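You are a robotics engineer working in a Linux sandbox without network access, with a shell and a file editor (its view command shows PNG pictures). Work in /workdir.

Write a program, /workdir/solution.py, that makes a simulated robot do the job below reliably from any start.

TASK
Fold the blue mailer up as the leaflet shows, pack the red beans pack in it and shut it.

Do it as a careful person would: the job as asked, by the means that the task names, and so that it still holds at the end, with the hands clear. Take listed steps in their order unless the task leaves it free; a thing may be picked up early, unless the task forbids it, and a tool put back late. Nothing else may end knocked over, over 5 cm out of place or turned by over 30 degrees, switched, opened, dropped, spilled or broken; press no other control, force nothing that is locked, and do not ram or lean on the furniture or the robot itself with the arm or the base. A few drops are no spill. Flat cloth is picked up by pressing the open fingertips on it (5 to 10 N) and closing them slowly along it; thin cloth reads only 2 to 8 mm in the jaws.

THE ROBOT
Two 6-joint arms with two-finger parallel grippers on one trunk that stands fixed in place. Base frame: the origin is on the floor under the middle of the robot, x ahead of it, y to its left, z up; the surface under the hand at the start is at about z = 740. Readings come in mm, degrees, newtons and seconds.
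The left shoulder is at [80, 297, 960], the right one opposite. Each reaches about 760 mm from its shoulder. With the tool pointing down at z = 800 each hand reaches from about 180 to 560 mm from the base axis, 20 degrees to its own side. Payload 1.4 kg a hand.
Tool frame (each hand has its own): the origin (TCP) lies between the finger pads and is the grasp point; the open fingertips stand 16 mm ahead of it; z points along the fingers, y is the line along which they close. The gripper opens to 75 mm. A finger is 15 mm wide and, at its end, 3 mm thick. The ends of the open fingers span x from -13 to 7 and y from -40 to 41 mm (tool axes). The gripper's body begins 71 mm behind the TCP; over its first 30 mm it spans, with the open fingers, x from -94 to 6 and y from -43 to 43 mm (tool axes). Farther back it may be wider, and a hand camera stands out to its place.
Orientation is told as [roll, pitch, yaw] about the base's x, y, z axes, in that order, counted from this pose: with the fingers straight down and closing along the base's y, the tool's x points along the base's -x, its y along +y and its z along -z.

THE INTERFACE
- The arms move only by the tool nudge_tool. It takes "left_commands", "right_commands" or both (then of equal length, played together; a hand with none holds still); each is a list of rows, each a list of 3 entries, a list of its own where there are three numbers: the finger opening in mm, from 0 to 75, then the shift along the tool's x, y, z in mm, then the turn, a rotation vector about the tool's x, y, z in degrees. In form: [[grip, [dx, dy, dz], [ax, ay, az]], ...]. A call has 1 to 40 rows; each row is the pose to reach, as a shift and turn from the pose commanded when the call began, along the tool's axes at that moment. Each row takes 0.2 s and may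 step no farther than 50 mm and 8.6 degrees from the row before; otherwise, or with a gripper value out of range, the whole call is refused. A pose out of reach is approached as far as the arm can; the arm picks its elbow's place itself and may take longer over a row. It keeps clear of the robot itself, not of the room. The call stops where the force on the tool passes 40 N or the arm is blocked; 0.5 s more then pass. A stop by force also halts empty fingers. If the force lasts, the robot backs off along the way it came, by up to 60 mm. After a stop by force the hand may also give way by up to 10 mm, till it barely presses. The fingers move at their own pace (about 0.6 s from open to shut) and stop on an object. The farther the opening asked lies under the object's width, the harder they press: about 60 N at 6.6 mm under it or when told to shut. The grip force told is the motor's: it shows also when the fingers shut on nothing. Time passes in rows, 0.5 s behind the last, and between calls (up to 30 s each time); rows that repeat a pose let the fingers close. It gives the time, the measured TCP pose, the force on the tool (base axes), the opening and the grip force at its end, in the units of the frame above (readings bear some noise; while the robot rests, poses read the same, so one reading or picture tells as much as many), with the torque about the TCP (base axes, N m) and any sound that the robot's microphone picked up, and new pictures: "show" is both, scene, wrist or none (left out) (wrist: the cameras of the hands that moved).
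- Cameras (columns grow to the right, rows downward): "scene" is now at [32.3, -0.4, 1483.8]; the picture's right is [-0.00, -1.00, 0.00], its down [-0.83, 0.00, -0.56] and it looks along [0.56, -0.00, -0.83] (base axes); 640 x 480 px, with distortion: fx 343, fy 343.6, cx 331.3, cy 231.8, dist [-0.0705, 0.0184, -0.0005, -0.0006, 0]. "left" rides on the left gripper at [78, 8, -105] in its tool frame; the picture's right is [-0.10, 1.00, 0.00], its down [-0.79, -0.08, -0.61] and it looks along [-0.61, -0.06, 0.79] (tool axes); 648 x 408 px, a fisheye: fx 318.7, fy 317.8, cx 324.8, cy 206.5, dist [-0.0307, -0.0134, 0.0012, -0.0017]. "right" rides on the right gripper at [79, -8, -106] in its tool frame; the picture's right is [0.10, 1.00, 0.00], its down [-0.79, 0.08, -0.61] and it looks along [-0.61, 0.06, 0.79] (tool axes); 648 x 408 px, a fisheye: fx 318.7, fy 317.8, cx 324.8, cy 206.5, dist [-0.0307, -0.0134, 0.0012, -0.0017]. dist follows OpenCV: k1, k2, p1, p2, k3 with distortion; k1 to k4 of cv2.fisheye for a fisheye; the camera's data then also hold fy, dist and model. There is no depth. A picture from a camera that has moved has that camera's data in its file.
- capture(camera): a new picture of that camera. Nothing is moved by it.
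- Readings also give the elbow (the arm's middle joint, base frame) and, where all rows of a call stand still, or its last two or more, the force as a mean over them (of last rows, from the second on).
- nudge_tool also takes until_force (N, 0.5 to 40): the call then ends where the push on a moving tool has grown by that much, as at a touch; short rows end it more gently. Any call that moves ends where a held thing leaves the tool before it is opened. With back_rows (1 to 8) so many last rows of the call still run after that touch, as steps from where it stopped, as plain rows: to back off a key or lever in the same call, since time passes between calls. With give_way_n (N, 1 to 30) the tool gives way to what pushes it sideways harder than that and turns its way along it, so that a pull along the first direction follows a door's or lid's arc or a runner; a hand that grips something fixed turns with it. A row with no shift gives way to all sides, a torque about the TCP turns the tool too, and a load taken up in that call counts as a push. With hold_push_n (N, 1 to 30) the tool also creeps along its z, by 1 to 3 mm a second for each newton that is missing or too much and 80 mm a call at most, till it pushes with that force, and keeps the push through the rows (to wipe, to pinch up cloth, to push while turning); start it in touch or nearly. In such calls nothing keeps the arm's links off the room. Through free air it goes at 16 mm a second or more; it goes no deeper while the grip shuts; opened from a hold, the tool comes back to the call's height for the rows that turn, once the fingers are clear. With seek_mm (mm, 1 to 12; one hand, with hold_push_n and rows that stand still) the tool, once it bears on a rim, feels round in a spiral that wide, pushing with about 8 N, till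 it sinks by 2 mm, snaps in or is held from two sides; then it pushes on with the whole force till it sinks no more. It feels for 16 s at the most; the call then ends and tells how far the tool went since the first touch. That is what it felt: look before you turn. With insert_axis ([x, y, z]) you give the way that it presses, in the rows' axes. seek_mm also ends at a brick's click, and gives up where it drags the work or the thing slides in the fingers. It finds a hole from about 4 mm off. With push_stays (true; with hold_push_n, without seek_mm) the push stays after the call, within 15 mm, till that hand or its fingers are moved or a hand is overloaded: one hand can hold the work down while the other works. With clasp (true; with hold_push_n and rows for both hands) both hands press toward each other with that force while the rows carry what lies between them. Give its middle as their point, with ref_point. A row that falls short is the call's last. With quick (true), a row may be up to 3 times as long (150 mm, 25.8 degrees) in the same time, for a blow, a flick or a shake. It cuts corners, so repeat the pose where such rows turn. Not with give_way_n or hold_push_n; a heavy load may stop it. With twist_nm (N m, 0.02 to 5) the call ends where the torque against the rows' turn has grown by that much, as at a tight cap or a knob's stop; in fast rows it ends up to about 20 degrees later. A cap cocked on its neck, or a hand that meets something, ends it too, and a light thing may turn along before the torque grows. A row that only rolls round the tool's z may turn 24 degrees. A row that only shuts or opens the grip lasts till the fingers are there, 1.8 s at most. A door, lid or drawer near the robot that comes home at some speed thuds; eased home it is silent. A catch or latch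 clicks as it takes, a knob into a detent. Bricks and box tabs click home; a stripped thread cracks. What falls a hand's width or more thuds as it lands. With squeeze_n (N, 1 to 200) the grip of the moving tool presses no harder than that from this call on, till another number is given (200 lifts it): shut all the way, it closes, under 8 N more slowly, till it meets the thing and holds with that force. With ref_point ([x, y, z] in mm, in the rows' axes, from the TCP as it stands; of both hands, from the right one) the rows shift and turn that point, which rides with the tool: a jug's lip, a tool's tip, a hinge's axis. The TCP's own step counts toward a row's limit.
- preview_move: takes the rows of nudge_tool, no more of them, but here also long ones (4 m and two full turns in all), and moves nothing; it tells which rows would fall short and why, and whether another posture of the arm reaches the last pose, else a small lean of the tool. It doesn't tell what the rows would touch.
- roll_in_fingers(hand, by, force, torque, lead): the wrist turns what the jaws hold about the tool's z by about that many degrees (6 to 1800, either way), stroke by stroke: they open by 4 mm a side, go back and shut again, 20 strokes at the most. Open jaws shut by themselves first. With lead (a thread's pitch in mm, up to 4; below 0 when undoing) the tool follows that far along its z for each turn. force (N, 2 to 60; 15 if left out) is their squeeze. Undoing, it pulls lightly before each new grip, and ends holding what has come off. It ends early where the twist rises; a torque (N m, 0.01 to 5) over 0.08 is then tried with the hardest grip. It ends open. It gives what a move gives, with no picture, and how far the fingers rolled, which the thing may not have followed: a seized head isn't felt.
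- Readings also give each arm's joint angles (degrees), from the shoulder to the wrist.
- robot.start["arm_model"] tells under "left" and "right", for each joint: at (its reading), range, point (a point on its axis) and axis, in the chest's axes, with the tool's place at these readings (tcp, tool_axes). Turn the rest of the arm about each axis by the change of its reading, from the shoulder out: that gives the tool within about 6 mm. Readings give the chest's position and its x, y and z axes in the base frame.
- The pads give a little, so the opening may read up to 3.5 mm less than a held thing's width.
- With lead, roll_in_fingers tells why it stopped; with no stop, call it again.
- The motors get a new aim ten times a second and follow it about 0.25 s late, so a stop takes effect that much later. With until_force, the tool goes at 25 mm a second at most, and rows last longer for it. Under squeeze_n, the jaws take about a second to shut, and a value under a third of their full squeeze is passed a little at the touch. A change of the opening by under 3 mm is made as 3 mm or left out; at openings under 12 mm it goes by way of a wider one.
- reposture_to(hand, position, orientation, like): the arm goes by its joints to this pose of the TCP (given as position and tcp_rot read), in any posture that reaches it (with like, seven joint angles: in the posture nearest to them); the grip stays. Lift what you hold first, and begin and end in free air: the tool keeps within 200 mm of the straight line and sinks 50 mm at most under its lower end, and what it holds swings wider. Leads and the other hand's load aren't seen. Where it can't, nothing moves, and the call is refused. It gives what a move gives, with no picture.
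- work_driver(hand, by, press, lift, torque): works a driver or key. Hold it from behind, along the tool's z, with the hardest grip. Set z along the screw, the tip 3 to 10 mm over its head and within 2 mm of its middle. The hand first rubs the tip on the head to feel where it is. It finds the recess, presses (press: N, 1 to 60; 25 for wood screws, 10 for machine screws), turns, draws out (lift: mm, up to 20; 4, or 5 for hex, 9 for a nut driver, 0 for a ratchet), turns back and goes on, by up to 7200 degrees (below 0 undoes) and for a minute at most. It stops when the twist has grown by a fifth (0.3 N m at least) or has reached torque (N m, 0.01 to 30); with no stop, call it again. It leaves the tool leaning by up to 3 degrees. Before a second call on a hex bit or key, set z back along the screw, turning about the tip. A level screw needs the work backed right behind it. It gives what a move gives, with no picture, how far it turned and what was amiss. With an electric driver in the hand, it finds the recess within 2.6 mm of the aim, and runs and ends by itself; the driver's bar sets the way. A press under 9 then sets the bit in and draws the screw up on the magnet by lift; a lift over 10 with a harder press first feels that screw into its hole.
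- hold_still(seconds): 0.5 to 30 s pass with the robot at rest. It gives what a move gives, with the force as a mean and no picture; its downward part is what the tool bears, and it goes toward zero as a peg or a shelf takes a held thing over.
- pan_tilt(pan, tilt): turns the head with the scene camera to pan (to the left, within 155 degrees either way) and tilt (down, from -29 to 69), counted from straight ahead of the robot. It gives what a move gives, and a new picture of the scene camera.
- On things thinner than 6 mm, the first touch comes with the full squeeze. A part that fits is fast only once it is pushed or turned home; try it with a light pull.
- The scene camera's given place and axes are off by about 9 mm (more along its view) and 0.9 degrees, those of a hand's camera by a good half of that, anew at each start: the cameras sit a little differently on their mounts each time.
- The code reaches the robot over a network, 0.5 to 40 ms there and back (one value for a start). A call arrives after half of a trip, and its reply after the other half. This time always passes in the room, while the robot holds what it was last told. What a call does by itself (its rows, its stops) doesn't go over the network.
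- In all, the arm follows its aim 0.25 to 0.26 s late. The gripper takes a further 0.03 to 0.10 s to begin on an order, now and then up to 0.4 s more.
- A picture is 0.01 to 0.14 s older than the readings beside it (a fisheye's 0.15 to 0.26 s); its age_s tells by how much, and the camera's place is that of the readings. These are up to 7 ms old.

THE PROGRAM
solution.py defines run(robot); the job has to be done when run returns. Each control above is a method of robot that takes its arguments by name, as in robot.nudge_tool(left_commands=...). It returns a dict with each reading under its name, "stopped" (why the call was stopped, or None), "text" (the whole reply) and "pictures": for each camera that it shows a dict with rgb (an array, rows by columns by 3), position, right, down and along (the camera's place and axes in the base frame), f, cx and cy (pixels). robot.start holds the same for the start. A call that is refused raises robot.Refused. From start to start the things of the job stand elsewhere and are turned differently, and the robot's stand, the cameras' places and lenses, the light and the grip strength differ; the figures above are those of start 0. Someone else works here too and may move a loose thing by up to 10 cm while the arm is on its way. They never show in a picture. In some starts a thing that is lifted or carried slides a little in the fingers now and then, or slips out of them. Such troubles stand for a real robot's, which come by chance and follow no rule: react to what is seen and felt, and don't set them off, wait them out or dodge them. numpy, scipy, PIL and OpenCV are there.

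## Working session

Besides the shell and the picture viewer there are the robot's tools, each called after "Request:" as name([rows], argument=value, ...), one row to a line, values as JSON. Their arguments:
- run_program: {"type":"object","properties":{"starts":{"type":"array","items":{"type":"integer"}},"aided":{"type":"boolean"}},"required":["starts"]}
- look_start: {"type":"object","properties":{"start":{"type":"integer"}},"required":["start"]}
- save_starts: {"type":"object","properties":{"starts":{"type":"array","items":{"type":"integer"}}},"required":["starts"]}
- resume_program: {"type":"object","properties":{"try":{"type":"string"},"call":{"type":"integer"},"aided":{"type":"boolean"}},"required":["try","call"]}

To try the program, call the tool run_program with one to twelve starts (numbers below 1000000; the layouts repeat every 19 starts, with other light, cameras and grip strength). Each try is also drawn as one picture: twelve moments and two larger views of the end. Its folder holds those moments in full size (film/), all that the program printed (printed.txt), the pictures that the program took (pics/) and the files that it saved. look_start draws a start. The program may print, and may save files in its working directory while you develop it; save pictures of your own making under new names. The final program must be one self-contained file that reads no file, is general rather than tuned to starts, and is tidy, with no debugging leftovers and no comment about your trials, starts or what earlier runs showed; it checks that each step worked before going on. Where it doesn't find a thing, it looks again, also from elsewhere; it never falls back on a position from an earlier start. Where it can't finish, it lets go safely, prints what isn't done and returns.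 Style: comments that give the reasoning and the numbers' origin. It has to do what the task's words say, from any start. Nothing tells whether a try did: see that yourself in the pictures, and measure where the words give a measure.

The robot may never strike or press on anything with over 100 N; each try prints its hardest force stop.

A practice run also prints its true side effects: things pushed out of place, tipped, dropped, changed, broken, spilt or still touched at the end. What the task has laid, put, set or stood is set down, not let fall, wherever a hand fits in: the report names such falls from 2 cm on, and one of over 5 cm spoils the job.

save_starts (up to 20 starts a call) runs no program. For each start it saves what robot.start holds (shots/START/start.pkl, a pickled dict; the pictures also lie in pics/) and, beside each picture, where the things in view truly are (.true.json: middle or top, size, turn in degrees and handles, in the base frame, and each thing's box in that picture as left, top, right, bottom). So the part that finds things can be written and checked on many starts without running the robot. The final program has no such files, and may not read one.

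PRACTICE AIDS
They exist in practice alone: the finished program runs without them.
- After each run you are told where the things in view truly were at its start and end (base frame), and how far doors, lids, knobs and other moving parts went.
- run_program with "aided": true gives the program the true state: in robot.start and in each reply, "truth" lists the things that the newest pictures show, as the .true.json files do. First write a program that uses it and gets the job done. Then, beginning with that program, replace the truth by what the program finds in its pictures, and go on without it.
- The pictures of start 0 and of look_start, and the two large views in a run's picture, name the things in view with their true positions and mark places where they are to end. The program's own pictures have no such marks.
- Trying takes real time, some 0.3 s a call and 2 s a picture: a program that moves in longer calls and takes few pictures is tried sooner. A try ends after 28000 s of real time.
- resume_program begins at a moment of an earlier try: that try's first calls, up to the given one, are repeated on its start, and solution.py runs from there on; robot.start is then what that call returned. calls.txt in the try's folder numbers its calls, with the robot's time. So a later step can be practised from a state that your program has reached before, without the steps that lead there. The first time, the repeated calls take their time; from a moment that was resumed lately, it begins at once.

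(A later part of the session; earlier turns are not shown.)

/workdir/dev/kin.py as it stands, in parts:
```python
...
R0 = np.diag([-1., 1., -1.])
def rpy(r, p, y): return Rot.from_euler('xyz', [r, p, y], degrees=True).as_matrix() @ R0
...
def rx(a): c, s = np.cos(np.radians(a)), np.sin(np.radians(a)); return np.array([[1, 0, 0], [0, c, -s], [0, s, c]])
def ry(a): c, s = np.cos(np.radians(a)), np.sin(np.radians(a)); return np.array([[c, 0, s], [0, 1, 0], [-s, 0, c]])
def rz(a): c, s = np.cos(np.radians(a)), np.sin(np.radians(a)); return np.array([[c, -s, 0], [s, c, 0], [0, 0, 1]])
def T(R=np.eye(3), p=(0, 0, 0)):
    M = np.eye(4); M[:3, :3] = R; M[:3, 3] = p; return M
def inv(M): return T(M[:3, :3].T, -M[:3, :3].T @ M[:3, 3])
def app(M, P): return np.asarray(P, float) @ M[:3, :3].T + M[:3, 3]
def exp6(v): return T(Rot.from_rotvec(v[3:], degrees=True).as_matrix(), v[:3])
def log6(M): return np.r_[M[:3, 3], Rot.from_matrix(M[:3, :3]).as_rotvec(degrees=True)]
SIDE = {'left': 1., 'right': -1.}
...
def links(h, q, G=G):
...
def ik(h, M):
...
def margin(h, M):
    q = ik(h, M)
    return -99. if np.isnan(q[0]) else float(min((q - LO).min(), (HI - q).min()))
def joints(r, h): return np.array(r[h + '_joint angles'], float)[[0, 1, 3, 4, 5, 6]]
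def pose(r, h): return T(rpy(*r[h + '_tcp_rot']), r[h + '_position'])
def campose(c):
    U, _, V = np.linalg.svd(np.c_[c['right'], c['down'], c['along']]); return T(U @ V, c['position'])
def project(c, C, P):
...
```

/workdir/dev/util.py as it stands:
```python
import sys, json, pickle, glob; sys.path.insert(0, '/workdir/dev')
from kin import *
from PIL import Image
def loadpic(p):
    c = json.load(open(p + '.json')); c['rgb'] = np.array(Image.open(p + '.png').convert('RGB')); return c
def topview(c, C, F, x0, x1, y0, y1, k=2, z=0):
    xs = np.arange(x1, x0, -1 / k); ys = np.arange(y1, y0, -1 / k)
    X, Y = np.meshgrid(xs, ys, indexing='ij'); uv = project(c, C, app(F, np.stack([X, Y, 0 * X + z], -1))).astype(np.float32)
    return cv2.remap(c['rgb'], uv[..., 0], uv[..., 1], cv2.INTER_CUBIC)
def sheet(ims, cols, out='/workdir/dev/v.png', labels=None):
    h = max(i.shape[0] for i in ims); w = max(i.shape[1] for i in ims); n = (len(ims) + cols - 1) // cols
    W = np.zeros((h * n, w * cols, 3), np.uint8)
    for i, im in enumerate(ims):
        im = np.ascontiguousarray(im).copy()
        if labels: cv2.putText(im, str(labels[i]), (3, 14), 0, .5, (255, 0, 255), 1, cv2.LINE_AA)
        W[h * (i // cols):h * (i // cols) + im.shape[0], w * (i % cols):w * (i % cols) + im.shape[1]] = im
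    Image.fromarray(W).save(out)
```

```bash
cd /workdir/dev; cat > bot.py <<'EOF'
import time, pickle
HANDS = ('left', 'right')
def between(A, B, t):
    v = log6(inv(A) @ B); return A @ exp6(v * t)
class Bot:
    def __init__(s, robot):
        s.r = robot; s.last = robot.start; s.log = []; s.n = 0
        s.cmd = {h: pose(s.last, h) for h in HANDS}
        s.g = {h: float(s.last[h + '_opening']) for h in HANDS}
        s.note(robot.start, 'start')
    def note(s, r, tag):
        d = {k: v for k, v in r.items() if k != 'text'}; d['cmd'] = dict(s.cmd); d['tag'] = tag; d['n'] = s.n; s.log.append(d)
    def save(s): pickle.dump(s.log, open('log.pkl', 'wb'))
    def cap(s, cam, tag=''):
        r = s.r.capture(camera=cam); s.n += 1; d = dict(s.last); d.update(r); s.note(d, tag); return d
    def go(s, left=None, right=None, gl=None, gr=None, step=40, turn=7, hold=0, tag='', **kw):
        way = {}
        for h, w, g in (('left', left, gl), ('right', right, gr)):
            if g is not None: s.g[h] = float(g)
            if w is None and g is None: continue
            w = [s.cmd[h]] if w is None else ([w] if isinstance(w, np.ndarray) else w)
            way[h] = [s.cmd[h]] + list(w)
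        m = max(len(w) for w in way.values())
        for w in way.values(): w += [w[-1]] * (m - len(w))
        path = {h: [] for h in way}
        for i in range(1, m):
            n = 1
            for w in way.values():
                v = log6(inv(w[i - 1]) @ w[i]); n = max(n, int(np.ceil(max(np.linalg.norm(v[:3]) / step, np.linalg.norm(v[3:]) / turn))))
            for h, w in way.items(): path[h] += [between(w[i - 1], w[i], k / n) for k in range(1, n + 1)]
        for h in path:
            path[h] += [path[h][-1]] * hold
            mm = min(margin(h, M) for M in path[h])
            if mm < 1: print('MARGIN', h, tag, mm)
        N = len(next(iter(path.values()))); show = kw.pop('show', None)
        for a in range(0, N, 40):
            args = {}
            for h in path:
                args[h + '_commands'] = [[s.g[h], v[:3].tolist(), v[3:].tolist()] for v in (log6(inv(s.cmd[h]) @ M) for M in path[h][a:a + 40])]
            if show and a + 40 >= N: args['show'] = show
            s.last = r = s.r.nudge_tool(**args, **kw); s.n += 1
            for h in path: s.cmd[h] = path[h][a:a + 40][-1] if not r['stopped'] else pose(r, h)
            s.note(r, tag)
            if r['stopped']: print(tag, 'STOP', r['stopped']); break
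            if 'short' in r['text'] or 'sound' in r['text']: print(tag, [l for l in r['text'].split('\n') if 'short' in l or 'sound' in l])
        return r
def things(r): return {t['name'].replace('blue mailer ', ''): t for t in r['truth']}
def mailer(r):
    m = things(r)['blue mailer']; return T(rz(m['yaw'] + 90), (m['centre'][0], m['centre'][1], 740))
EOF
cat > e2.py <<'EOF'
def run(robot):
    b = Bot(robot); F = mailer(robot.start); rng = np.random.default_rng(1)
    park = {'left': T(rpy(0, 0, 0), (260, 430, 950)), 'right': T(rpy(0, 0, 0), (260, -400, 950))}
    b.go(park['left'], park['right'], show='scene', tag='park')
    for h in HANDS:
        s = SIDE[h]; k = 0
        while k < 26:
            R = rz(rng.uniform(-170, 170)) @ ry(rng.uniform(-45, 35)) @ rx(rng.uniform(-30, 30)) @ R0
            p = app(F, (rng.uniform(-80, 140), rng.uniform(-200, 200), rng.uniform(50, 190)))
            M = T(R, p); C = M @ exp6(np.array([79, 8, -105, -28.4, -31.3, 91.8]))
            ax = C[:3, :3] @ [0, -.25, 1]; hit = C[:3, 3] + ax * (740 - C[2, 3]) / ax[2]
            if np.linalg.norm(hit - app(F, (30, 0, 0))) > 110: continue
            pts = np.array([[95, 0, -105], [-100, 50, -80], [-100, -50, -80], [0, 45, 16], [0, -45, 16], [-44, 0, -240]])
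            ok = True
            for t in np.linspace(0, 1, 15):
                X = between(b.cmd[h], M, t); P = app(X, pts)
                if margin(h, X) < 4 or P[:, 2].min() < 770 or ((P[:, 0] < 190) & (P[:, 2] < 890)).any() or P[:, 0].max() > F[0, 3] + 280 or (s * P[:, 1]).min() < -200: ok = False
            if not ok: continue
            k += 1
            b.go(**{h: M}, hold=2, show='wrist', tag='cal')
        b.go(**{h: T(rpy(0, 0, 0), (330, s * 150, 930))}); b.go(**{h: park[h]})
    # the fingers as seen by their own camera and by the other hand's
    b.go(T(rpy(0, 0, 0), (330, 110, 930)), T(rz(90) @ ry(-50) @ R0, (330, -50, 880)), gl=0, hold=3)
    for yaw, g in ((0, 0), (0, 75), (-90, 75), (-90, 0), (-45, 75)):
        b.go(T(rpy(0, 0, yaw), (330, 110, 930)), gl=g, hold=4, show='wrist', tag='grip'); b.cap('right', 'side')
    b.save()
EOF
cat > mk.sh <<'EOF'
#!/bin/bash
cd /workdir/dev; cat "$@" > ../solution.py; python3 -m py_compile ../solution.py; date
EOF
chmod +x mk.sh; ./mk.sh kin.py bot.py e2.py
```

```text
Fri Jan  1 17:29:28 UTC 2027
```

Request:
run_program(starts=[18], aided=true)

```text
start 18: the program ran to its end; ended at 199 s after 68 calls; force stops 0; side effects: none; picture: runs/003_start18/film.png
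truly, at the start (base frame, mm): blue mailer middle [321.0, 96.0, 741.0], turned -74.0 degrees; red beans pack middle [412.0, -306.0, 758.0], turned -111.0 degrees; blue mailer inside top [325.0, 97.0, 743.0], turned -74.0 degrees; carrying knob middle [332.0, -491.0, 755.0], turned -90.0 degrees; blue mailer left outer wall middle [287.0, 221.0, 741.0], turned to -0.0 degrees (shut 90.0, open 0.0); toothpick cup middle [352.0, -571.0, 774.0], turned -90.0 degrees; blue mailer front wall middle [239.0, 73.0, 741.0], turned to 0.0 degrees (shut 90.0, open 0.0); blue mailer left front ear middle [209.0, 188.0, 741.0], turned to -0.0 degrees (shut 90.0, open 0.0); blue mailer back wall middle [404.0, 119.0, 741.0], turned to -0.0 degrees (shut 90.0, open 0.0); blue mailer left back ear middle [371.0, 233.0, 741.0], turned to 0.0 degrees (shut 90.0, open 0.0); blue mailer left wall top middle [277.0, 255.0, 741.0], turned to 0.0 degrees (shut 90.0, open 0.0); cayenne shaker middle [422.0, -501.0, 774.0], turned -90.0 degrees; blue mailer left inner wall middle [268.0, 288.0, 741.0], turned to 0.0 degrees (shut 90.0, open 0.0); blue mailer right outer wall middle [356.0, -29.0, 741.0], turned to -0.0 degrees (shut 90.0, open 0.0); blue mailer lid middle [485.0, 141.0, 741.0], turned to -0.0 degrees (shut 90.0, open 0.0); blue mailer left lid wing middle [455.0, 247.0, 741.0], turned to 0.0 degrees (shut 90.0, open 0.0)
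truly, at the end (base frame, mm): blue mailer middle [321.0, 96.0, 741.0], turned -74.0 degrees; red beans pack middle [412.0, -306.0, 758.0], turned -111.0 degrees; blue mailer inside top [325.0, 97.0, 743.0], turned -74.0 degrees; blue mailer right wall top middle [366.0, -63.0, 741.0], turned to 0.0 degrees (shut 90.0, open 0.0); blue mailer right outer wall middle [356.0, -29.0, 741.0], turned to -0.0 degrees (shut 90.0, open 0.0); blue mailer right front ear middle [272.0, -41.0, 741.0], turned to -0.0 degrees (shut 90.0, open 0.0); blue mailer right inner wall middle [375.0, -96.0, 741.0], turned to 0.0 degrees (shut 90.0, open 0.0); blue mailer right back ear middle [434.0, 4.0, 741.0], turned to 0.0 degrees (shut 90.0, open 0.0); blue mailer back wall middle [404.0, 119.0, 741.0], turned to -0.0 degrees (shut 90.0, open 0.0); blue mailer front wall middle [239.0, 73.0, 741.0], turned to 0.0 degrees (shut 90.0, open 0.0); blue mailer left outer wall middle [287.0, 221.0, 741.0], turned to -0.0 degrees (shut 90.0, open 0.0); blue mailer left back ear middle [371.0, 233.0, 741.0], turned to 0.0 degrees (shut 90.0, open 0.0); blue mailer left front ear middle [209.0, 188.0, 741.0], turned to -0.0 degrees (shut 90.0, open 0.0); blue mailer left wall top middle [277.0, 255.0, 741.0], turned to 0.0 degrees (shut 90.0, open 0.0); blue mailer lid middle [485.0, 141.0, 741.0], turned to -0.0 degrees (shut 90.0, open 0.0); blue mailer right lid wing middle [514.0, 35.0, 741.0], turned to 0.0 degrees (shut 90.0, open 0.0)
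truly, parts that move: blue mailer left outer wall turns from 90 (shut) to 0 (open) degrees: -0 at the start, -0 to -0 on the way, -0 at the end; blue mailer front wall turns from 90 (shut) to 0 (open) degrees: 0 at the start, 0 to 0 on the way, 0 at the end; blue mailer left front ear turns from 90 (shut) to 0 (open) degrees: -0 at the start, -0 to -0 on the way, -0 at the end; blue mailer back wall turns from 90 (shut) to 0 (open) degrees: -0 at the start, -0 to -0 on the way, -0 at the end; blue mailer left back ear turns from 90 (shut) to 0 (open) degrees: 0 at the start, 0 to 0 on the way, 0 at the end; blue mailer left wall top turns from 90 (shut) to 0 (open) degrees: 0 at the start, 0 to 0 on the way, 0 at the end; blue mailer left inner wall turns from 90 (shut) to 0 (open) degrees: 0 at the start, 0 to 0 on the way, 0 at the end; blue mailer right outer wall turns from 90 (shut) to 0 (open) degrees: -0 at the start, -0 to -0 on the way, -0 at the end
```

```bash
cd /workdir/dev; ls ../runs/003_start18; cat ../runs/003_start18/printed.txt | head; cat > t.py <<'EOF'
from util import *
L=pickle.load(open('/workdir/runs/003_start18/log.pkl','rb'))
ims=[];
for r in L:
    if r['tag'] in('side',): ims.append(r['pictures']['right']['rgb'][::-1,::-1])
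ims+=[r['pictures']['left']['rgb'][::-1,::-1] for r in L if r['tag']=='grip'][:1]
sheet(ims,3)
for r in L:
    if r['tag']=='cal':
        h=list(r['pictures'])[0]; print(h, joints(r,h)-ik(h,r['cmd'][h]), r[h+'_position']-r['cmd'][h][:3,3]) if r['n']%4==0 else 0
EOF
python3 t.py
```

```text
calls.txt
film
film.png
log.pkl
pics
printed.txt
solution.py
left [-0.3 -0.9  1.  -0.5 -0.5  0.3] [-2.4  1.6  0.6]
left [-0.3 -0.7  0.7 -0.5 -0.3  0.5] [0.6 1.2 1.8]
left [-0.1  0.6  1.3 -1.1  0.3  0.6] [-1.1  3.4 -9. ]
left [ 0.1 -0.3 -0.3 -0.5  0.6  0.3] [ 3.5  0.4 -0.1]
left [-0.2  0.5 -0.6  0.5 -0.6 -0.3] [ 0.7 -0.3 -1.3]
left [-0.2  0.8 -0.6  0.3 -0.3  0.5] [ 0.4 -0.  -2. ]
right [ 0.3 -1.   1.3 -1.3  0.7  0.6] [-1.3  0.7  1.6]
right [ 0.1 -0.2  0.2 -0.7  0.5  0.4] [1.  0.5 0.1]
right [ 0.3 -0.8  0.7 -0.3 -0.1 -0.3] [-3.   0.4  3.1]
right [ 0.2  1.  -0.5  0.5  0.3 -0.2] [-0.3 -0.  -4.3]
right [-0.3  0.9 -0.6 -0.3 -0.5 -0.5] [ 1.6  2.  -4.5]
right [-0.2  0.5  1.  -0.5 -0.2 -0.4] [-1.9 -2.4 -6.8]
```

View /workdir/dev/v.png

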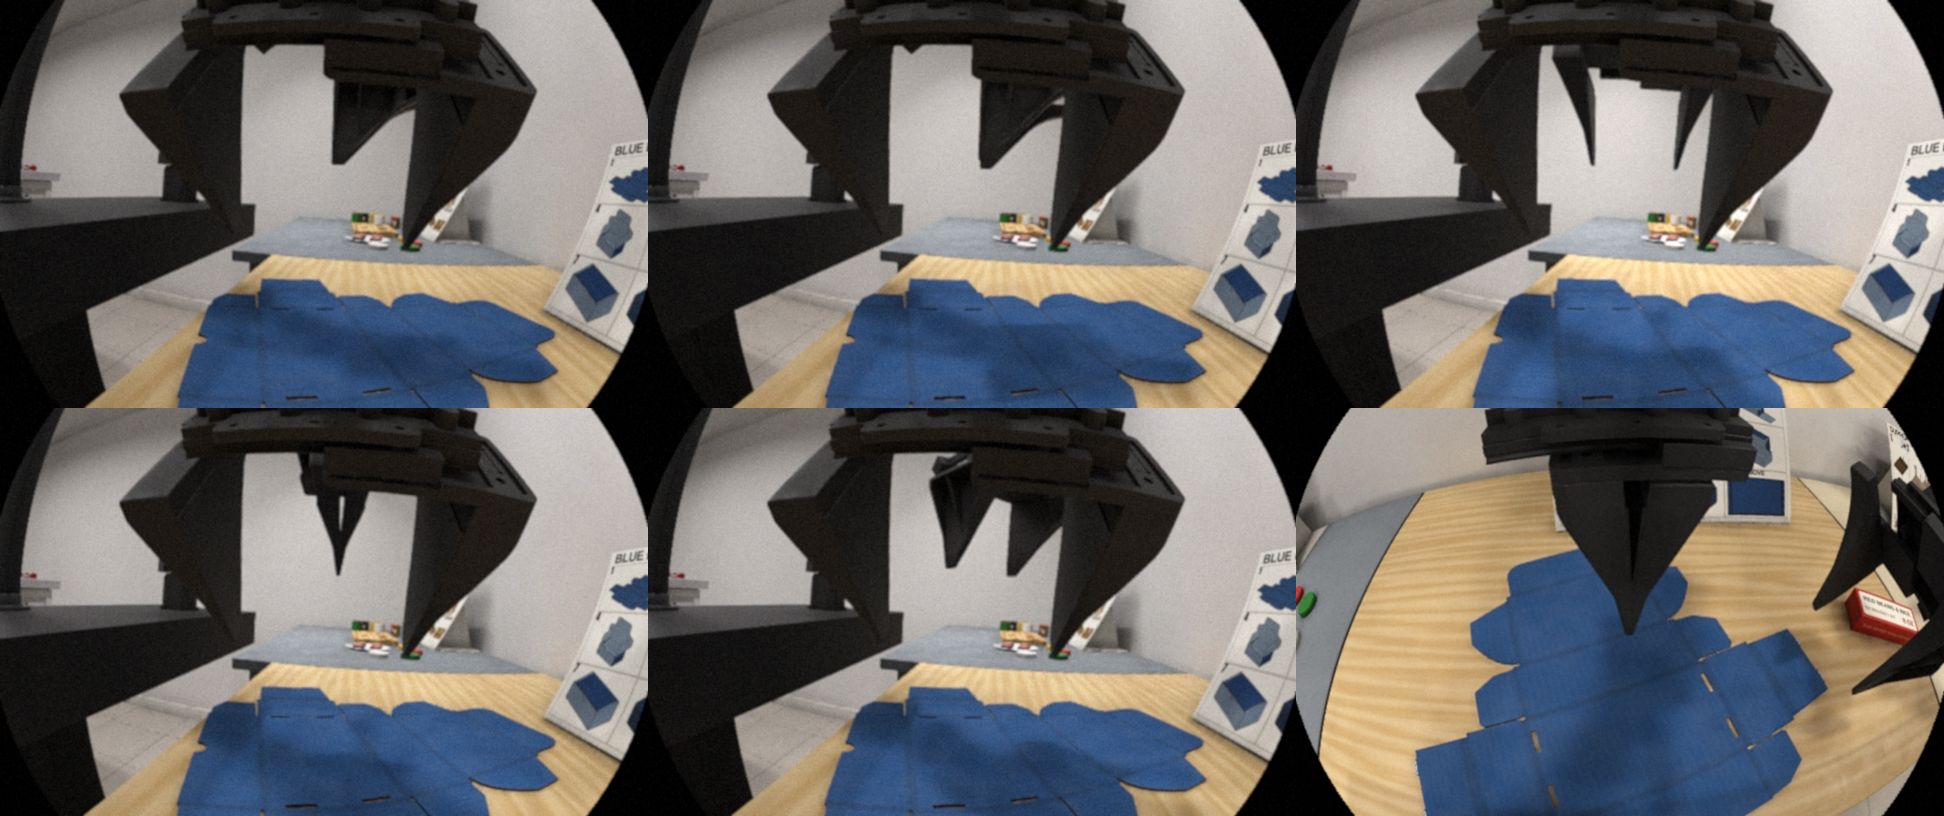

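```bash
cd /workdir/dev; ls; cat > t.py <<'EOF'
from util import *
L=pickle.load(open('/workdir/runs/003_start18/log.pkl','rb'))
r=[r for r in L if r['tag']=='side']
a=[cv2.resize((255*(x['pictures']['right']['rgb'][::-1,::-1][20:190,230:450]/255.)**.5).astype(np.uint8),None,fx=3,fy=3,interpolation=cv2.INTER_CUBIC) for x in (r[0],r[2],r[3])]
sheet(a,3)
for x in r: print(x['left_position'],x['left_tcp_rot'],x['left_opening'],x['pictures']['right']['position'])
EOF
python3 t.py
```

```text
all0.png
all1.png
base0.py
bot.py
e1.py
e2.py
kin.py
leaf.png
mk.sh
t.py
util.py
v.png
[329.1, 110.2, 931.0] [-0.5, -0.2, -0.3] 0.0 [ 333.9 -187.2  886.3]
[329.1, 109.8, 930.4] [-0.2, 0.0, -0.2] 75.0 [ 334.  -187.1  886.4]
[330.7, 110.0, 927.5] [-0.3, 0.3, -89.4] 75.0 [ 334.2 -186.8  885.9]
[330.6, 109.8, 927.5] [-0.3, 0.4, -89.5] 0.0 [ 334.3 -186.7  886. ]
[328.5, 111.0, 930.4] [0.0, -0.3, -45.8] 75.0 [ 334.6 -186.5  885.9]
```

View /workdir/dev/v.png

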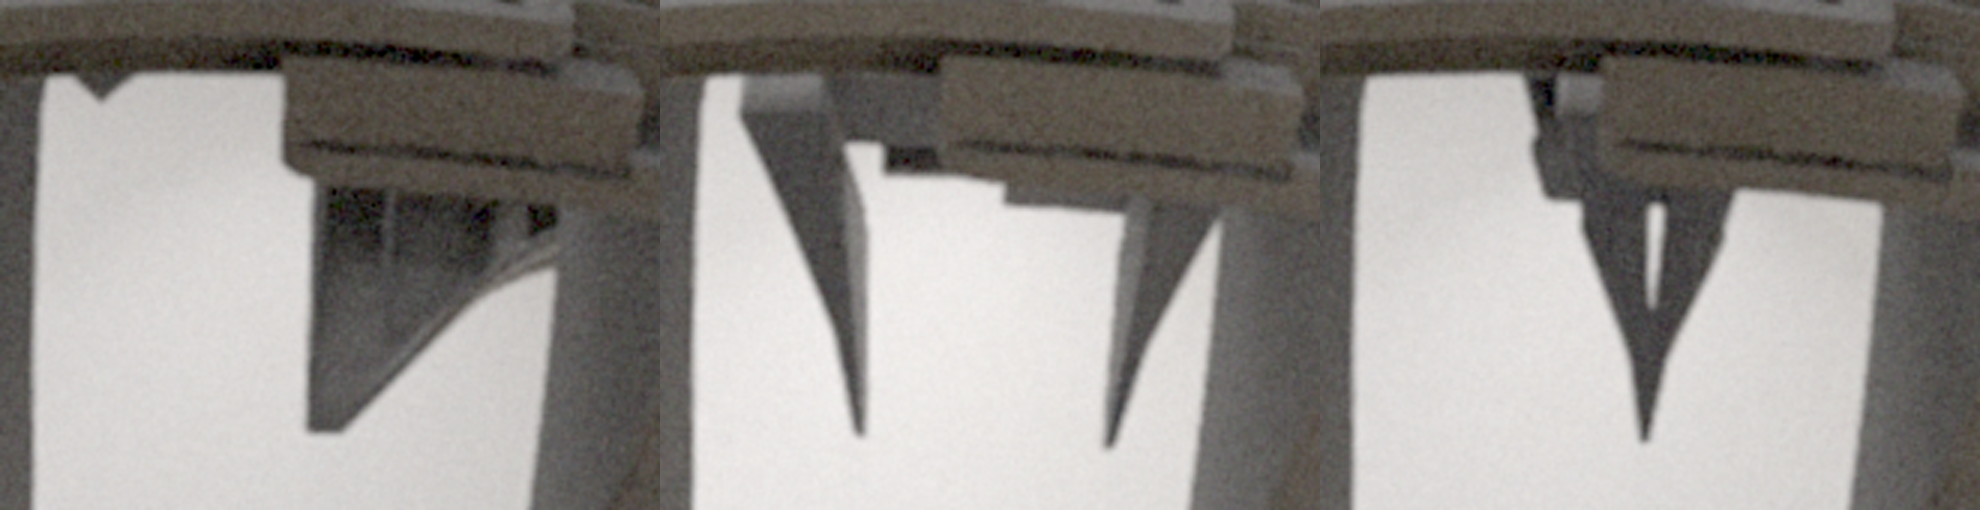

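```bash
cd /workdir/dev; cat > vis.py <<'EOF'
from scipy.ndimage import map_coordinates
CARD = 2.8
HALF = [(-116.5, 10), (-116.5, 94.8), (-114, 96), (-112, 120), (-98, 143), (-57, 143), None, (-54, 143), (-54, 161.2), (-49, 162), (-49, 227),
        (49, 227), (49, 162), (54, 161.2), (54, 143), None, (57, 143), (98, 143), (112, 120), (114, 100), None, (120, 100), (128, 114), (145, 128), (172, 139), (196, 140), (212, 87), (218, 87), (220, 81),
        (260, 81), (270, 77), (276, 65), (276, 0)]
def samples(half, gap=5.):
    P, N = [], []
    for a, b in zip(half, half[1:]):
        if a is None or b is None: continue
        a, b = np.array(a, float), np.array(b, float); l = np.linalg.norm(b - a); n = int(round((l - 2) / gap))
        for k in range(n):
            p = a + (b - a) * (k + .5) / n; d = (b - a) / l
            for s in (1, -1): P.append((p[0], s * p[1], 0)); N.append((-d[1], s * d[0], 0))
    return np.array(P), np.array(N)
def blueness(c):
    if 'blue' not in c:
        im = cv2.GaussianBlur(c['rgb'].astype(np.float32), (0, 0), .7)
        c['blue'] = (im[..., 2] - im[..., 0]) / (im[..., 2] + im[..., 0] + 25); c['diff'] = im[..., 2] - im[..., 0]; c['lum'] = im.max(2)
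    return c['blue']
def at(img, uv): return map_coordinates(img, [uv[..., 1], uv[..., 0]], order=1, cval=0.)
def edges(c, C, P, N, reach):
    blue = blueness(c); P = P.copy()
    P[:, 2] = np.where(((C[:3, 3] - P) * N).sum(1) > 0, 0.6, CARD)
    uv = project(c, C, P); t = project(c, C, P + np.cross(N, (0, 0, 1.))) - uv
    n = np.c_[-t[:, 1], t[:, 0]]; n /= np.linalg.norm(n, axis=1, keepdims=True) + 1e-9
    n *= np.sign(((project(c, C, P + N) - uv) * n).sum(1))[:, None]
    k = np.arange(-reach - 3, reach + 3.1, .5); U = uv[:, None] + k[None, :, None] * n[:, None]
    B, D = at(blue, U), at(c['diff'], U)
    ok = (B[:, :-12] > .15) & (B[:, 12:] < -.06) & (at(c['lum'], U)[:, 12:] > 70)
    g = (D[:, 4:-8] - D[:, 8:-4]) * ok
    i = np.argmax(g * (1 - .3 * np.abs(k[6:-6]) / reach), 1); r = np.arange(len(P)); good = g[r, i] > 10
    j = np.clip(i[:, None] + np.arange(-4, 5), 0, g.shape[1] - 1); w = np.maximum(np.take_along_axis(D[:, 5:-7] - D[:, 7:-5], j, 1), 0) ** 2 + 1e-9
    off = (w * k[6:-6][j]).sum(1) / w.sum(1)
    return P[good], (uv + off[:, None] * n)[good], n[good], good
def fit_camera(c, C, P, N, reaches=(24, 12, 6, 3, 2)):
    for reach in reaches:
        Q, uv, n, good = edges(c, C, P, N, reach)
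        if len(Q) < 20: return C, 0, 9, None
        for _ in range(4):
            f = lambda X: ((project(c, X, Q) - uv) * n).sum(1)
            e = f(C); J = np.stack([(f(C @ exp6(d * .01)) - e) / .01 for d in np.eye(6)], 1)
            w = 1 / (1 + (e / (reach / 4)) ** 2); H = J.T @ (J * w[:, None])
            C = C @ exp6(-np.linalg.solve(H + 1e-3 * np.eye(6), J.T @ (w * e)))
    return C, int((abs(e) < 1).sum()), float(np.median(abs(e))), H
def coarse(c, C, P, N, span=7):
    blue = blueness(c); m = cv2.GaussianBlur((blue > .2).astype(np.float32), (0, 0), 3); w = cv2.GaussianBlur(((blue < -.08) & (c['lum'] > 70)).astype(np.float32), (0, 0), 3)
    best = (-1e9, None); d = np.radians(1) * c['f']; g = np.stack(np.meshgrid(*[np.arange(-span, span + .1, 1.)] * 2), -1).reshape(-1, 2)
    for roll in np.arange(-span, span + .1, 2.):
        X = C @ exp6(np.array([0, 0, 0, 0, 0, roll])); a, b = project(c, X, P[::3] - 6 * N[::3]), project(c, X, P[::3] + 6 * N[::3])
        s = (at(m, a + d * g[:, None]) * at(w, b + d * g[:, None])).sum(1); i = np.argmax(s)
        if s[i] > best[0]: best = (s[i], X @ exp6(np.array([0, 0, 0, g[i, 1], -g[i, 0], 0])))
    return best[1]
EOF
cat > t.py <<'EOF'
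from util import *
exec(open('vis.py').read()); exec(open('bot.py').read())
L=pickle.load(open('/workdir/runs/003_start18/log.pkl','rb')); F=mailer(L[0]); P,N=samples(HALF)
acc=0; W=0; out=[]
k=3; xs=np.arange(290,-130,-1/k); ys=np.arange(245,-245,-1/k); X,Y=np.meshgrid(xs,ys,indexing='ij'); GG=np.stack([X,Y,0*X+CARD],-1)
for r in L:
    if r['tag']!='cal': continue
    h=list(r['pictures'])[0]; c=r['pictures'][h]; C0=inv(F)@campose(c)
    C,n,e,H=fit_camera(c,coarse(c,C0,P,N),P,N); out.append((h,n,round(e,2)))
    if n<60: continue
    uv=project(c,C,GG).astype(np.float32); im=cv2.remap(c['rgb'],uv[...,0],uv[...,1],cv2.INTER_CUBIC).astype(np.float32)
    w=cv2.remap(cv2.erode((c['lum']>75).astype(np.float32),np.ones((7,7))),uv[...,0],uv[...,1],cv2.INTER_LINEAR)*(C[2,3]/np.linalg.norm(GG-C[:3,3],axis=2)**2*250)**6
    acc=acc+im*w[...,None]; W=W+w
print(out)
im=(acc/(W[...,None]+1e-12)).clip(0,255).astype(np.uint8); np.save('avg.npy',im)
im=im.copy()
for p in P: cv2.circle(im,(int((245-p[1])*k),int((290-p[0])*k)),1,(255,0,0),-1)
sheet([im],1)
EOF
time python3 t.py
```

```text
[('left', 253, 0.18), ('left', 229, 0.13), ('left', 176, 0.32), ('left', 122, 0.39), ('left', 217, 0.25), ('left', 174, 0.11), ('left', 164, 0.26), ('left', 158, 0.19), ('left', 160, 0.2), ('left', 117, 0.25), ('left', 155, 0.24), ('left', 112, 0.32), ('left', 214, 0.19), ('left', 188, 0.23), ('left', 141, 0.24), ('left', 189, 0.17), ('left', 153, 0.24), ('left', 120, 0.24), ('left', 179, 0.26), ('left', 154, 0.23), ('left', 164, 0.24), ('left', 142, 0.26), ('left', 157, 0.23), ('left', 195, 0.17), ('left', 220, 0.24), ('left', 197, 0.17), ('right', 181, 0.23), ('right', 209, 0.21), ('right', 204, 0.13), ('right', 189, 0.22), ('right', 142, 0.12), ('right', 175, 0.21), ('right', 188, 0.14), ('right',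 170, 0.34), ('right', 238, 0.16), ('right', 157, 0.13), ('right', 190, 0.27), ('right', 137, 0.3), ('right', 126, 0.31), ('right', 130, 0.17), ('right', 209, 0.18), ('right', 149, 0.22), ('right', 195, 0.14), ('right', 120, 0.14), ('right', 155, 0.16), ('right', 149, 0.15), ('right', 147, 0.13), ('right', 231, 0.17), ('right', 208, 0.17), ('right', 148, 0.21), ('right', 171, 0.25), ('right', 245, 0.14)]
real	0m15.285s
user	0m14.426s
sys	0m2.076s
```

View /workdir/dev/v.png

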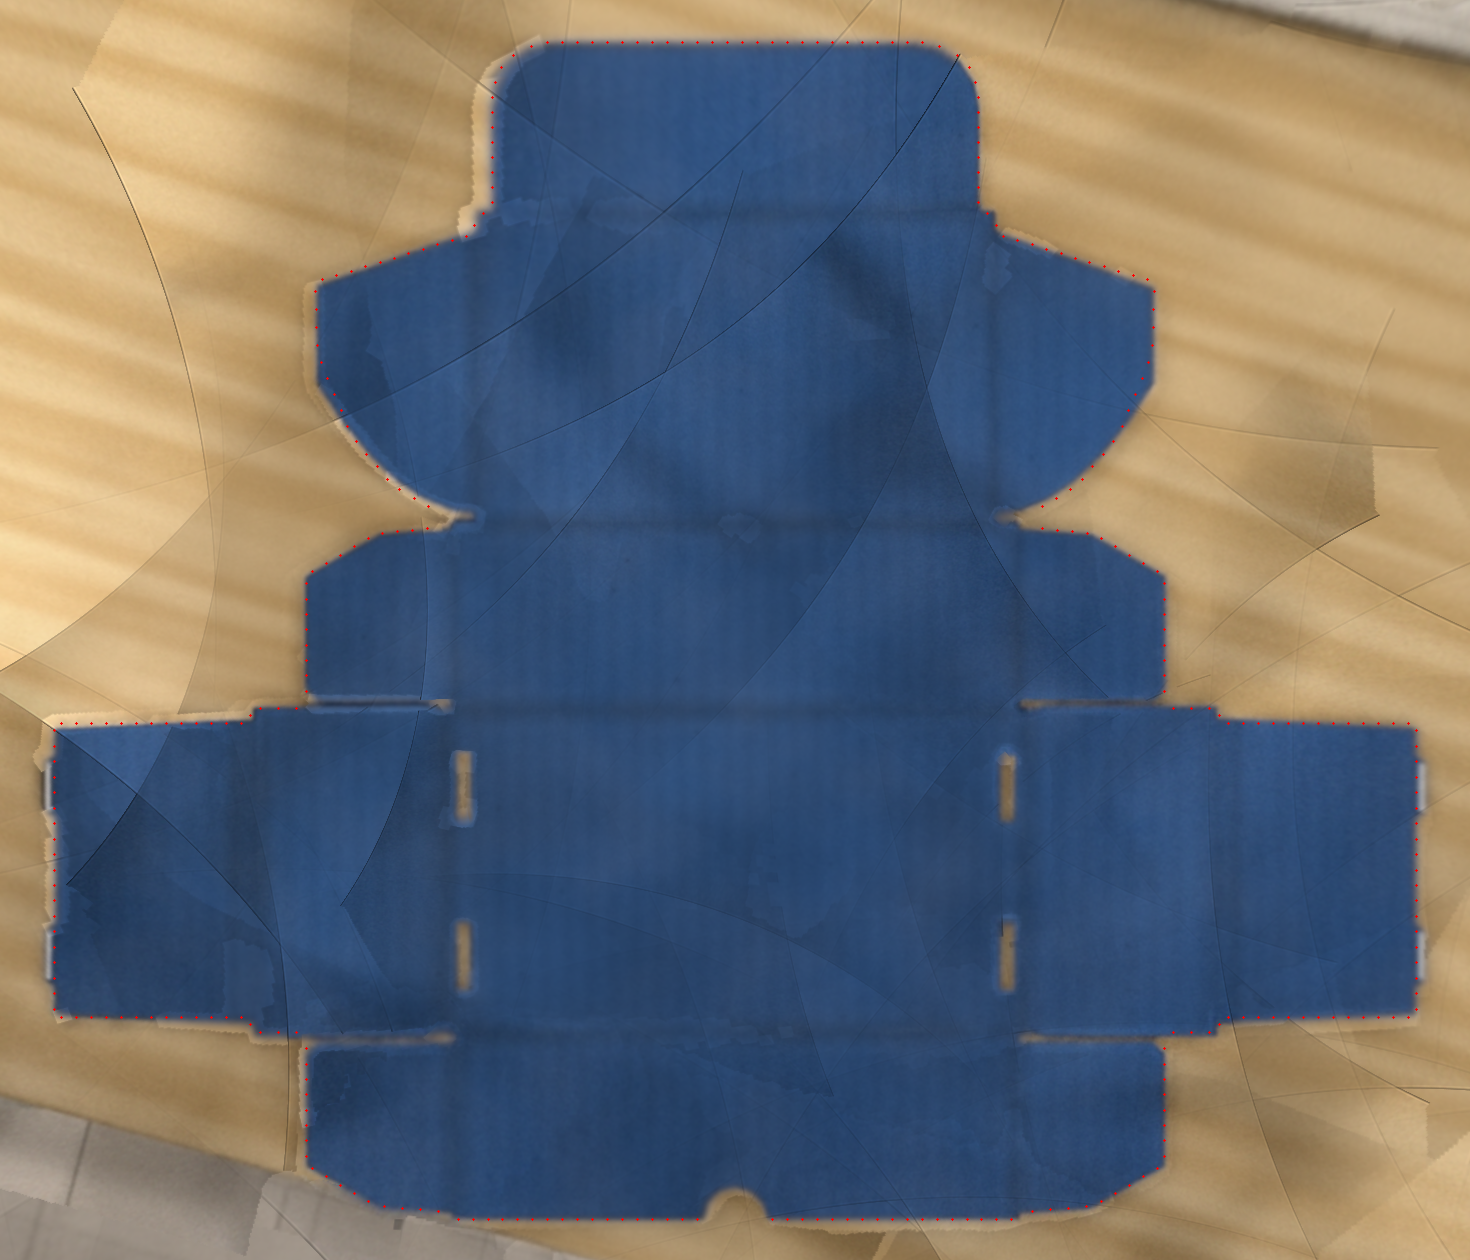

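```bash
cd /workdir/dev; cat > t.py <<'EOF'
from util import *
exec(open('vis.py').read()); exec(open('bot.py').read())
L=pickle.load(open('/workdir/runs/003_start18/log.pkl','rb')); F=mailer(L[0])
H0=[(-116.5, 12), (-116.5, 94), None,(-114, 97), (-112, 118.5), (-98.5, 143), (-61, 143), None, (-54, 144), (-54, 161), None,(-50.5, 163), (-47, 226),None,(-46,227),(-38,227),None,(-17,227),(17,227),None,(38,227),(46,227),None,
        (47, 226), (50.5, 163), None,(54, 161), (54, 144), None, (61, 143), (98.5, 143), (112, 118.5), (114, 100), None, (123.5, 101), (130, 113),(139,124), (162, 139.5), (195, 139.5), (211, 90), None, (222, 80.5),
        (258, 80.5), (266,78.5),(273, 72), (276, 62), (276, 0)]
idx=[i for i,v in enumerate(H0) if v is not None]; V=np.array([H0[i] for i in idx],float)
def half(V):
    H=list(H0)
    for i,v in zip(idx,V): H[i]=tuple(v)
    return H
def samp2(H,gap=4.):
    P,N,A=[],[],[]
    for i,(a,b) in enumerate(zip(H,H[1:])):
        if a is None or b is None: continue
        a,b=np.array(a,float),np.array(b,float); l=np.linalg.norm(b-a); n=max(1,int(round((l-2)/gap))); d=(b-a)/l
        for k in range(n):
            t=(k+.5)/n; p=a+(b-a)*t; row=np.zeros((len(idx),2)); row[idx.index(i)]=(1-t)*np.array([-d[1],d[0]]); row[idx.index(i+1)]=t*np.array([-d[1],d[0]])
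            for s in (1,-1): P.append((p[0],s*p[1],0)); N.append((-d[1],s*d[0],0)); A.append(row.ravel())
    return np.array(P),np.array(N),np.array(A)
cams=[]
P,N=samples(HALF)
for r in L:
    if r['tag']!='cal': continue
    h=list(r['pictures'])[0]; c=r['pictures'][h]; C0=inv(F)@campose(c)
    cams.append([c,fit_camera(c,coarse(c,C0,P,N),P,N)[0],r,h])
for it in range(5):
    P,N,A=samp2(half(V)); HH=np.eye(V.size)*.5; g=np.zeros(V.size); E=[]
    for cam in cams:
        c,C=cam[:2]; C=cam[1]=fit_camera(c,C,P,N,(3,2))[0]
        Q,uv,n,good=edges(c,C,P,N,3); f=lambda X,Q=Q:((project(c,X,Q)-uv)*n).sum(1); e=f(C)
        J=np.stack([(f(C@exp6(d*.01))-e)/.01 for d in np.eye(6)],1); K=A[good]*((f(C,Q+.01*N[good])-e)/.01)[:,None]
        w=np.sqrt(1/(1+(e/.5)**2)); J=J*w[:,None];K=K*w[:,None]; Pj=np.eye(len(e))-J@np.linalg.pinv(J); K=Pj@K
        HH+=K.T@K; g+=K.T@(w*e); E.append(np.median(abs(e)))
    HH+=np.outer(V.ravel(),V.ravel())*10; xs=np.tile([1.,0],len(V)); HH+=np.outer(xs,xs)*1000
    V=V-np.linalg.solve(HH,g).reshape(-1,2); print(np.mean(E))
print([None if v is None else tuple(round(float(x),1) for x in v) for v in half(V)])
k=4; xs=np.arange(290,-130,-1/k); ys=np.arange(245,-245,-1/k); acc=0;W=0
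X,Y=np.meshgrid(xs,ys,indexing='ij'); GG=np.stack([X,Y,0*X+CARD],-1)
for c,C,r,h in cams:
    uv=project(c,C,GG).astype(np.float32); im=cv2.remap(c['lum'],uv[...,0],uv[...,1],cv2.INTER_CUBIC)
    w=cv2.remap(cv2.erode((c['blue']>.25).astype(np.float32),np.ones((5,5))),uv[...,0],uv[...,1],cv2.INTER_LINEAR)*(C[2,3]/np.linalg.norm(GG-C[:3,3],axis=2)**2*250)**3
    acc=acc+(im/(cv2.GaussianBlur(im*(w>0),(0,0),16)/(cv2.GaussianBlur((w>0)*1.,(0,0),16)+1e-6)+1))*w; W=W+w
im=acc/(W+1e-12)
from scipy.signal import find_peaks
p=im[:,abs(ys)<70].mean(1); print('x creases',xs[find_peaks(-cv2.GaussianBlur(p,(0,0),3).ravel(),prominence=.02)[0]])
for lo,hi in((-12,12),(65,100),(150,190)):
    p=im[(xs>lo)&(xs<hi)].mean(0); print('y creases',ys[find_peaks(-cv2.GaussianBlur(p,(0,0),3).ravel(),prominence=.025)[0]])
pickle.dump([(h,{k:v for k,v in r.items() if k!='pictures'},campose(c),F@C) for c,C,r,h in cams],open('cal18.pkl','wb'))
EOF
time python3 t.py
```

```text
0.15723223041848686
0.08468815830879942
0.07370910114654877
0.07203971943269698
0.07153400180658397
[(-116.0, 12.0), (-115.8, 93.9), None, (-113.7, 96.9), (-112.2, 119.0), (-98.1, 143.5), (-60.9, 143.5), None, (-54.9, 143.9), (-54.6, 160.9), None, (-50.7, 162.9), (-47.7, 225.9), None, (-45.9, 226.9), (-38.0, 227.5), None, (-16.9, 227.0), (17.0, 227.1), None, (38.0, 227.4), (46.0, 226.9), None, (47.5, 225.9), (50.6, 162.9), None, (54.5, 160.9), (54.7, 143.9), None, (61.0, 143.5), (98.1, 143.4), (112.1, 118.9), (113.3, 99.9), None, (123.0, 101.2), (130.1, 112.5), (140.9, 123.8), (162.5, 139.4), (194.3, 139.5), (211.9, 90.3), None, (221.9, 81.5), (256.5, 81.3), (265.9, 78.2), (272.6, 71.3), (275.8, 61.6), (275.9, 0.0)]
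x creases [219.  138.5 115.2  72.   53.2  16.2 -54.2]
y creases [ 167.2  118.5   96.5   78.8  -19.8  -58.   -97.  -132.  -160.8]
y creases [122.5  93.8  64.  -65.  -94.2]
y creases [ 86.8  43.  -25.5 -48.2 -85.8]
real	0m45.419s
user	0m44.254s
sys	0m4.413s
```

```bash
cd /workdir/dev; cat > t.py <<'EOF'
from util import *
from scipy.optimize import least_squares
D=pickle.load(open('cal18.pkl','rb')); F=T(rz(16),(321,96,740))
AX=[2,1,1,1,0,2]
def axes(h,q):
    Ls=links(h,q); s=SIDE[h]; sg=[-s,1,1,1,-s,-s]
    return [(Ls[i][:3,3],Ls[i][:3,AX[i]]*sg[i]) for i in range(6)],Ls
def grav(h,q):
    ax,Ls=axes(h,q); ms=[(1,1.24,(0,0,130)),(2,.85,(-55,0,120)),(3,.46,(0,0,55)),(4,.35,(0,0,10)),(5,.55,(10,0,80))]
    return np.array([sum(np.cross(app(Ls[j],c)-ax[i][0],[0,0,-9.81e-3*m])@ax[i][1] for j,m,c in ms if j>=i) for i in range(6)])
S={}
for h,r,Cr,Ct in D:
    q=ik(h,pose(r,h)); S.setdefault(h,[]).append((q,grav(h,q),inv(pose(r,h))@Cr,Ct,np.sign(ik(h,r['cmd'][h])-q)))
def model(x,use):
    out=[]; Fx=F@exp6(np.array([x[0],x[1],0,0,0,x[2]]))
    for k,h in enumerate(S):
        y=x[4+k*40:44+k*40]; M0=S[h][0][2]
        for q,g,M,Ct,dr in S[h]:
            dq=y[:6]+use[0]*y[12:18]*g+use[1]*y[18:24]*np.tanh(g/.05)+use[2]*y[24:30]*dr
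            GG=dict(G); 
            if use[3]:
                for i,n in enumerate('abcd'): GG[n]+=y[30+i]
            C=T(p=use[3]*y[34:37])@links(h,q+dq,GG)[-1]@M0@exp6(y[6:12])
            Cl=inv(F)@Ct; Cl[:3,3]*=1+x[3]/100
            out.append(log6(inv(C)@Fx@Cl))
    return np.array(out)
for use in [(0,0,0,0),(1,0,0,0),(0,1,0,0),(1,1,0,0),(1,1,1,0),(1,1,0,1)]:
    s=least_squares(lambda x:np.r_[(model(x,use)*[1,1,1,4,4,4]).ravel(),x*.1,x[:3]*2],np.zeros(84),loss='soft_l1',max_nfev=15)
    e=model(s.x,use); np.set_printoptions(precision=2)
    print(use,'rms',np.sqrt((e**2).mean(0)),'F',s.x[:4])
    if use in [(1,1,0,0),(1,1,1,0),(1,1,0,1)]:
        for k in (0,1):
            y=s.x[4+k*40:44+k*40]; print('  off',y[:6],'cam',y[6:12],'\n  comp',y[12:18],'play',y[18:24],y[24:30] if use[2] else '',y[30:37] if use[3] else '')
print(np.array([s[1] for s in S['left']]).std(0),np.array([s[1] for s in S['left']]).mean(0))
print(np.array([log6(inv(S['left'][0][2])@s[2]) for s in S['left']]).std(0))
EOF
time python3 t.py
```

```text
(0, 0, 0, 0) rms [0.89 1.02 0.95 0.15 0.21 0.17] F [ 2.21 -0.22 -0.51  0.82]
(1, 0, 0, 0) rms [0.83 0.89 0.95 0.14 0.19 0.12] F [ 1.53 -0.14 -0.51  0.84]
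(0, 1, 0, 0) rms [0.9  1.01 0.9  0.14 0.19 0.14] F [ 2.34 -0.32 -0.51  0.81]
(1, 1, 0, 0) rms [0.83 0.88 0.95 0.13 0.18 0.12] F [ 1.54 -0.14 -0.52  0.85]
  off [ 0.22 -0.61  0.21 -1.26  0.71 -0.54] cam [ 0.65 -3.61 -4.58 -0.07  0.75 -0.97] 
  comp [0.   0.08 0.13 0.52 0.22 0.4 ] play [ 0.   -0.61  0.21  0.05  0.08  0.24]  
  off [-1.04 -0.32  0.01 -0.66 -2.12 -1.39] cam [-0.73  2.11  2.23 -0.26  0.1   0.09] 
  comp [-0.    0.06  0.2   0.19 -0.87 -0.35] play [ 0.   -0.32  0.01  0.13  0.27  0.1 ]  
(1, 1, 1, 0) rms [0.61 0.75 0.67 0.12 0.14 0.09] F [ 1.88 -0.33 -0.55  0.61]
  off [ 0.26 -0.46  0.24 -1.43  0.71 -0.61] cam [ 0.72 -2.93 -4.56 -0.07  0.77 -1.03] 
  comp [ 0.    0.05  0.12  0.42 -0.15  0.04] play [ 0.   -0.46  0.24  0.06  0.12  0.14] [-0.16 -0.04 -0.04 -0.03 -0.04 -0.03] 
  off [-1.02 -0.31 -0.24 -0.73 -2.1  -1.39] cam [-0.76  2.68  2.11 -0.29  0.07  0.12] 
  comp [ 0.    0.08  0.3  -0.02 -0.64 -0.35] play [ 0.   -0.31 -0.24  0.13  0.22  0.02] [-0.12 -0.16 -0.09 -0.06  0.02 -0.02] 
(1, 1, 0, 1) rms [0.73 0.88 0.86 0.12 0.18 0.13] F [-0.    0.01 -0.1  -0.33]
  off [-0.15 -0.46  0.08 -1.13  0.7  -0.48] cam [ 0.66 -1.82 -4.3  -0.07  0.75 -0.96] 
  comp [0.   0.07 0.1  0.51 0.19 0.35] play [ 0.   -0.46  0.08  0.07  0.07  0.25]  [-3.92 -3.09 -1.01 -1.25 -0.46 -3.84 -2.42]
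  off [-0.53 -0.32 -0.12 -0.56 -2.09 -1.35] cam [-0.76  3.05  3.12 -0.26  0.06  0.11] 
  comp [-0.    0.07  0.19  0.35 -0.99 -0.33] play [ 0.   -0.32 -0.12  0.15  0.27  0.07]  [-3.81 -1.59 -0.49 -0.58  3.54  0.37 -0.98]
[0.   1.85 0.34 0.32 0.12 0.01] [ 0.    7.14  3.99 -0.03  0.04 -0.  ]
[0.57 0.71 0.66 0.03 0.04 0.05]
real	0m36.719s
user	0m43.509s
sys	0m0.073s
```

```bash
cd /workdir/dev; cat > t.py <<'EOF'
from util import *
exec(open('bot.py').read()); exec(open('vis.py').read())
L=pickle.load(open('/workdir/runs/003_start18/log.pkl','rb'))
np.set_printoptions(precision=2)
for h in HANDS:
    R=[]
    for a,b in zip(L,L[1:]):
        if b['tag']=='cal' and h in b['pictures']:
            A,B=a['cmd'][h],b['cmd'][h]; d=ik(h,B)-ik(h,between(A,B,.85)); R.append((d,ik(h,B)-ik(h,pose(b,h))))
    d=np.array([r[0] for r in R]); e=np.array([r[1] for r in R])
    for j in range(6):
        p,m=e[d[:,j]>.7,j],e[d[:,j]<-.7,j]; print(h,j,'+: %.2f±%.2f  -: %.2f±%.2f'%(p.mean(),p.std(),m.mean(),m.std()),len(p),len(m))
ims=[]
for s in range(19):
    d=pickle.load(open(f'/workdir/shots/{s}/start.pkl','rb')); c=d['pictures']['scene']
    im=topview(c,campose(c),np.eye(4),80,830,-420,680,.33,741)
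    for x in range(200,801,100): cv2.line(im,(0,int((830-x)*.33)),(999,int((830-x)*.33)),(255,0,0),1)
    for y in (-300,0,300,600): cv2.line(im,(int((680-y)*.33),0),(int((680-y)*.33),999),(255,0,0),1)
    ims.append(im)
sheet(ims,5,labels=range(19))
EOF
python3 t.py
```

```text
left 0 +: 0.25±0.07  -: -0.22±0.09 11 10
left 1 +: 0.58±0.23  -: -0.73±0.17 13 7
left 2 +: 0.41±0.19  -: -0.75±0.26 11 13
left 3 +: 0.48±0.25  -: -0.20±0.25 13 10
left 4 +: 0.32±0.12  -: -0.39±0.10 8 13
left 5 +: 0.46±0.12  -: -0.40±0.18 12 12
right 0 +: 0.21±0.10  -: -0.12±0.17 11 8
right 1 +: 0.80±0.24  -: -0.73±0.15 14 8
right 2 +: 0.42±0.14  -: -0.82±0.41 9 14
right 3 +: 0.51±0.33  -: -0.46±0.21 15 11
right 4 +: 0.46±0.22  -: -0.55±0.12 10 11
right 5 +: 0.36±0.15  -: -0.30±0.21 13 12
```

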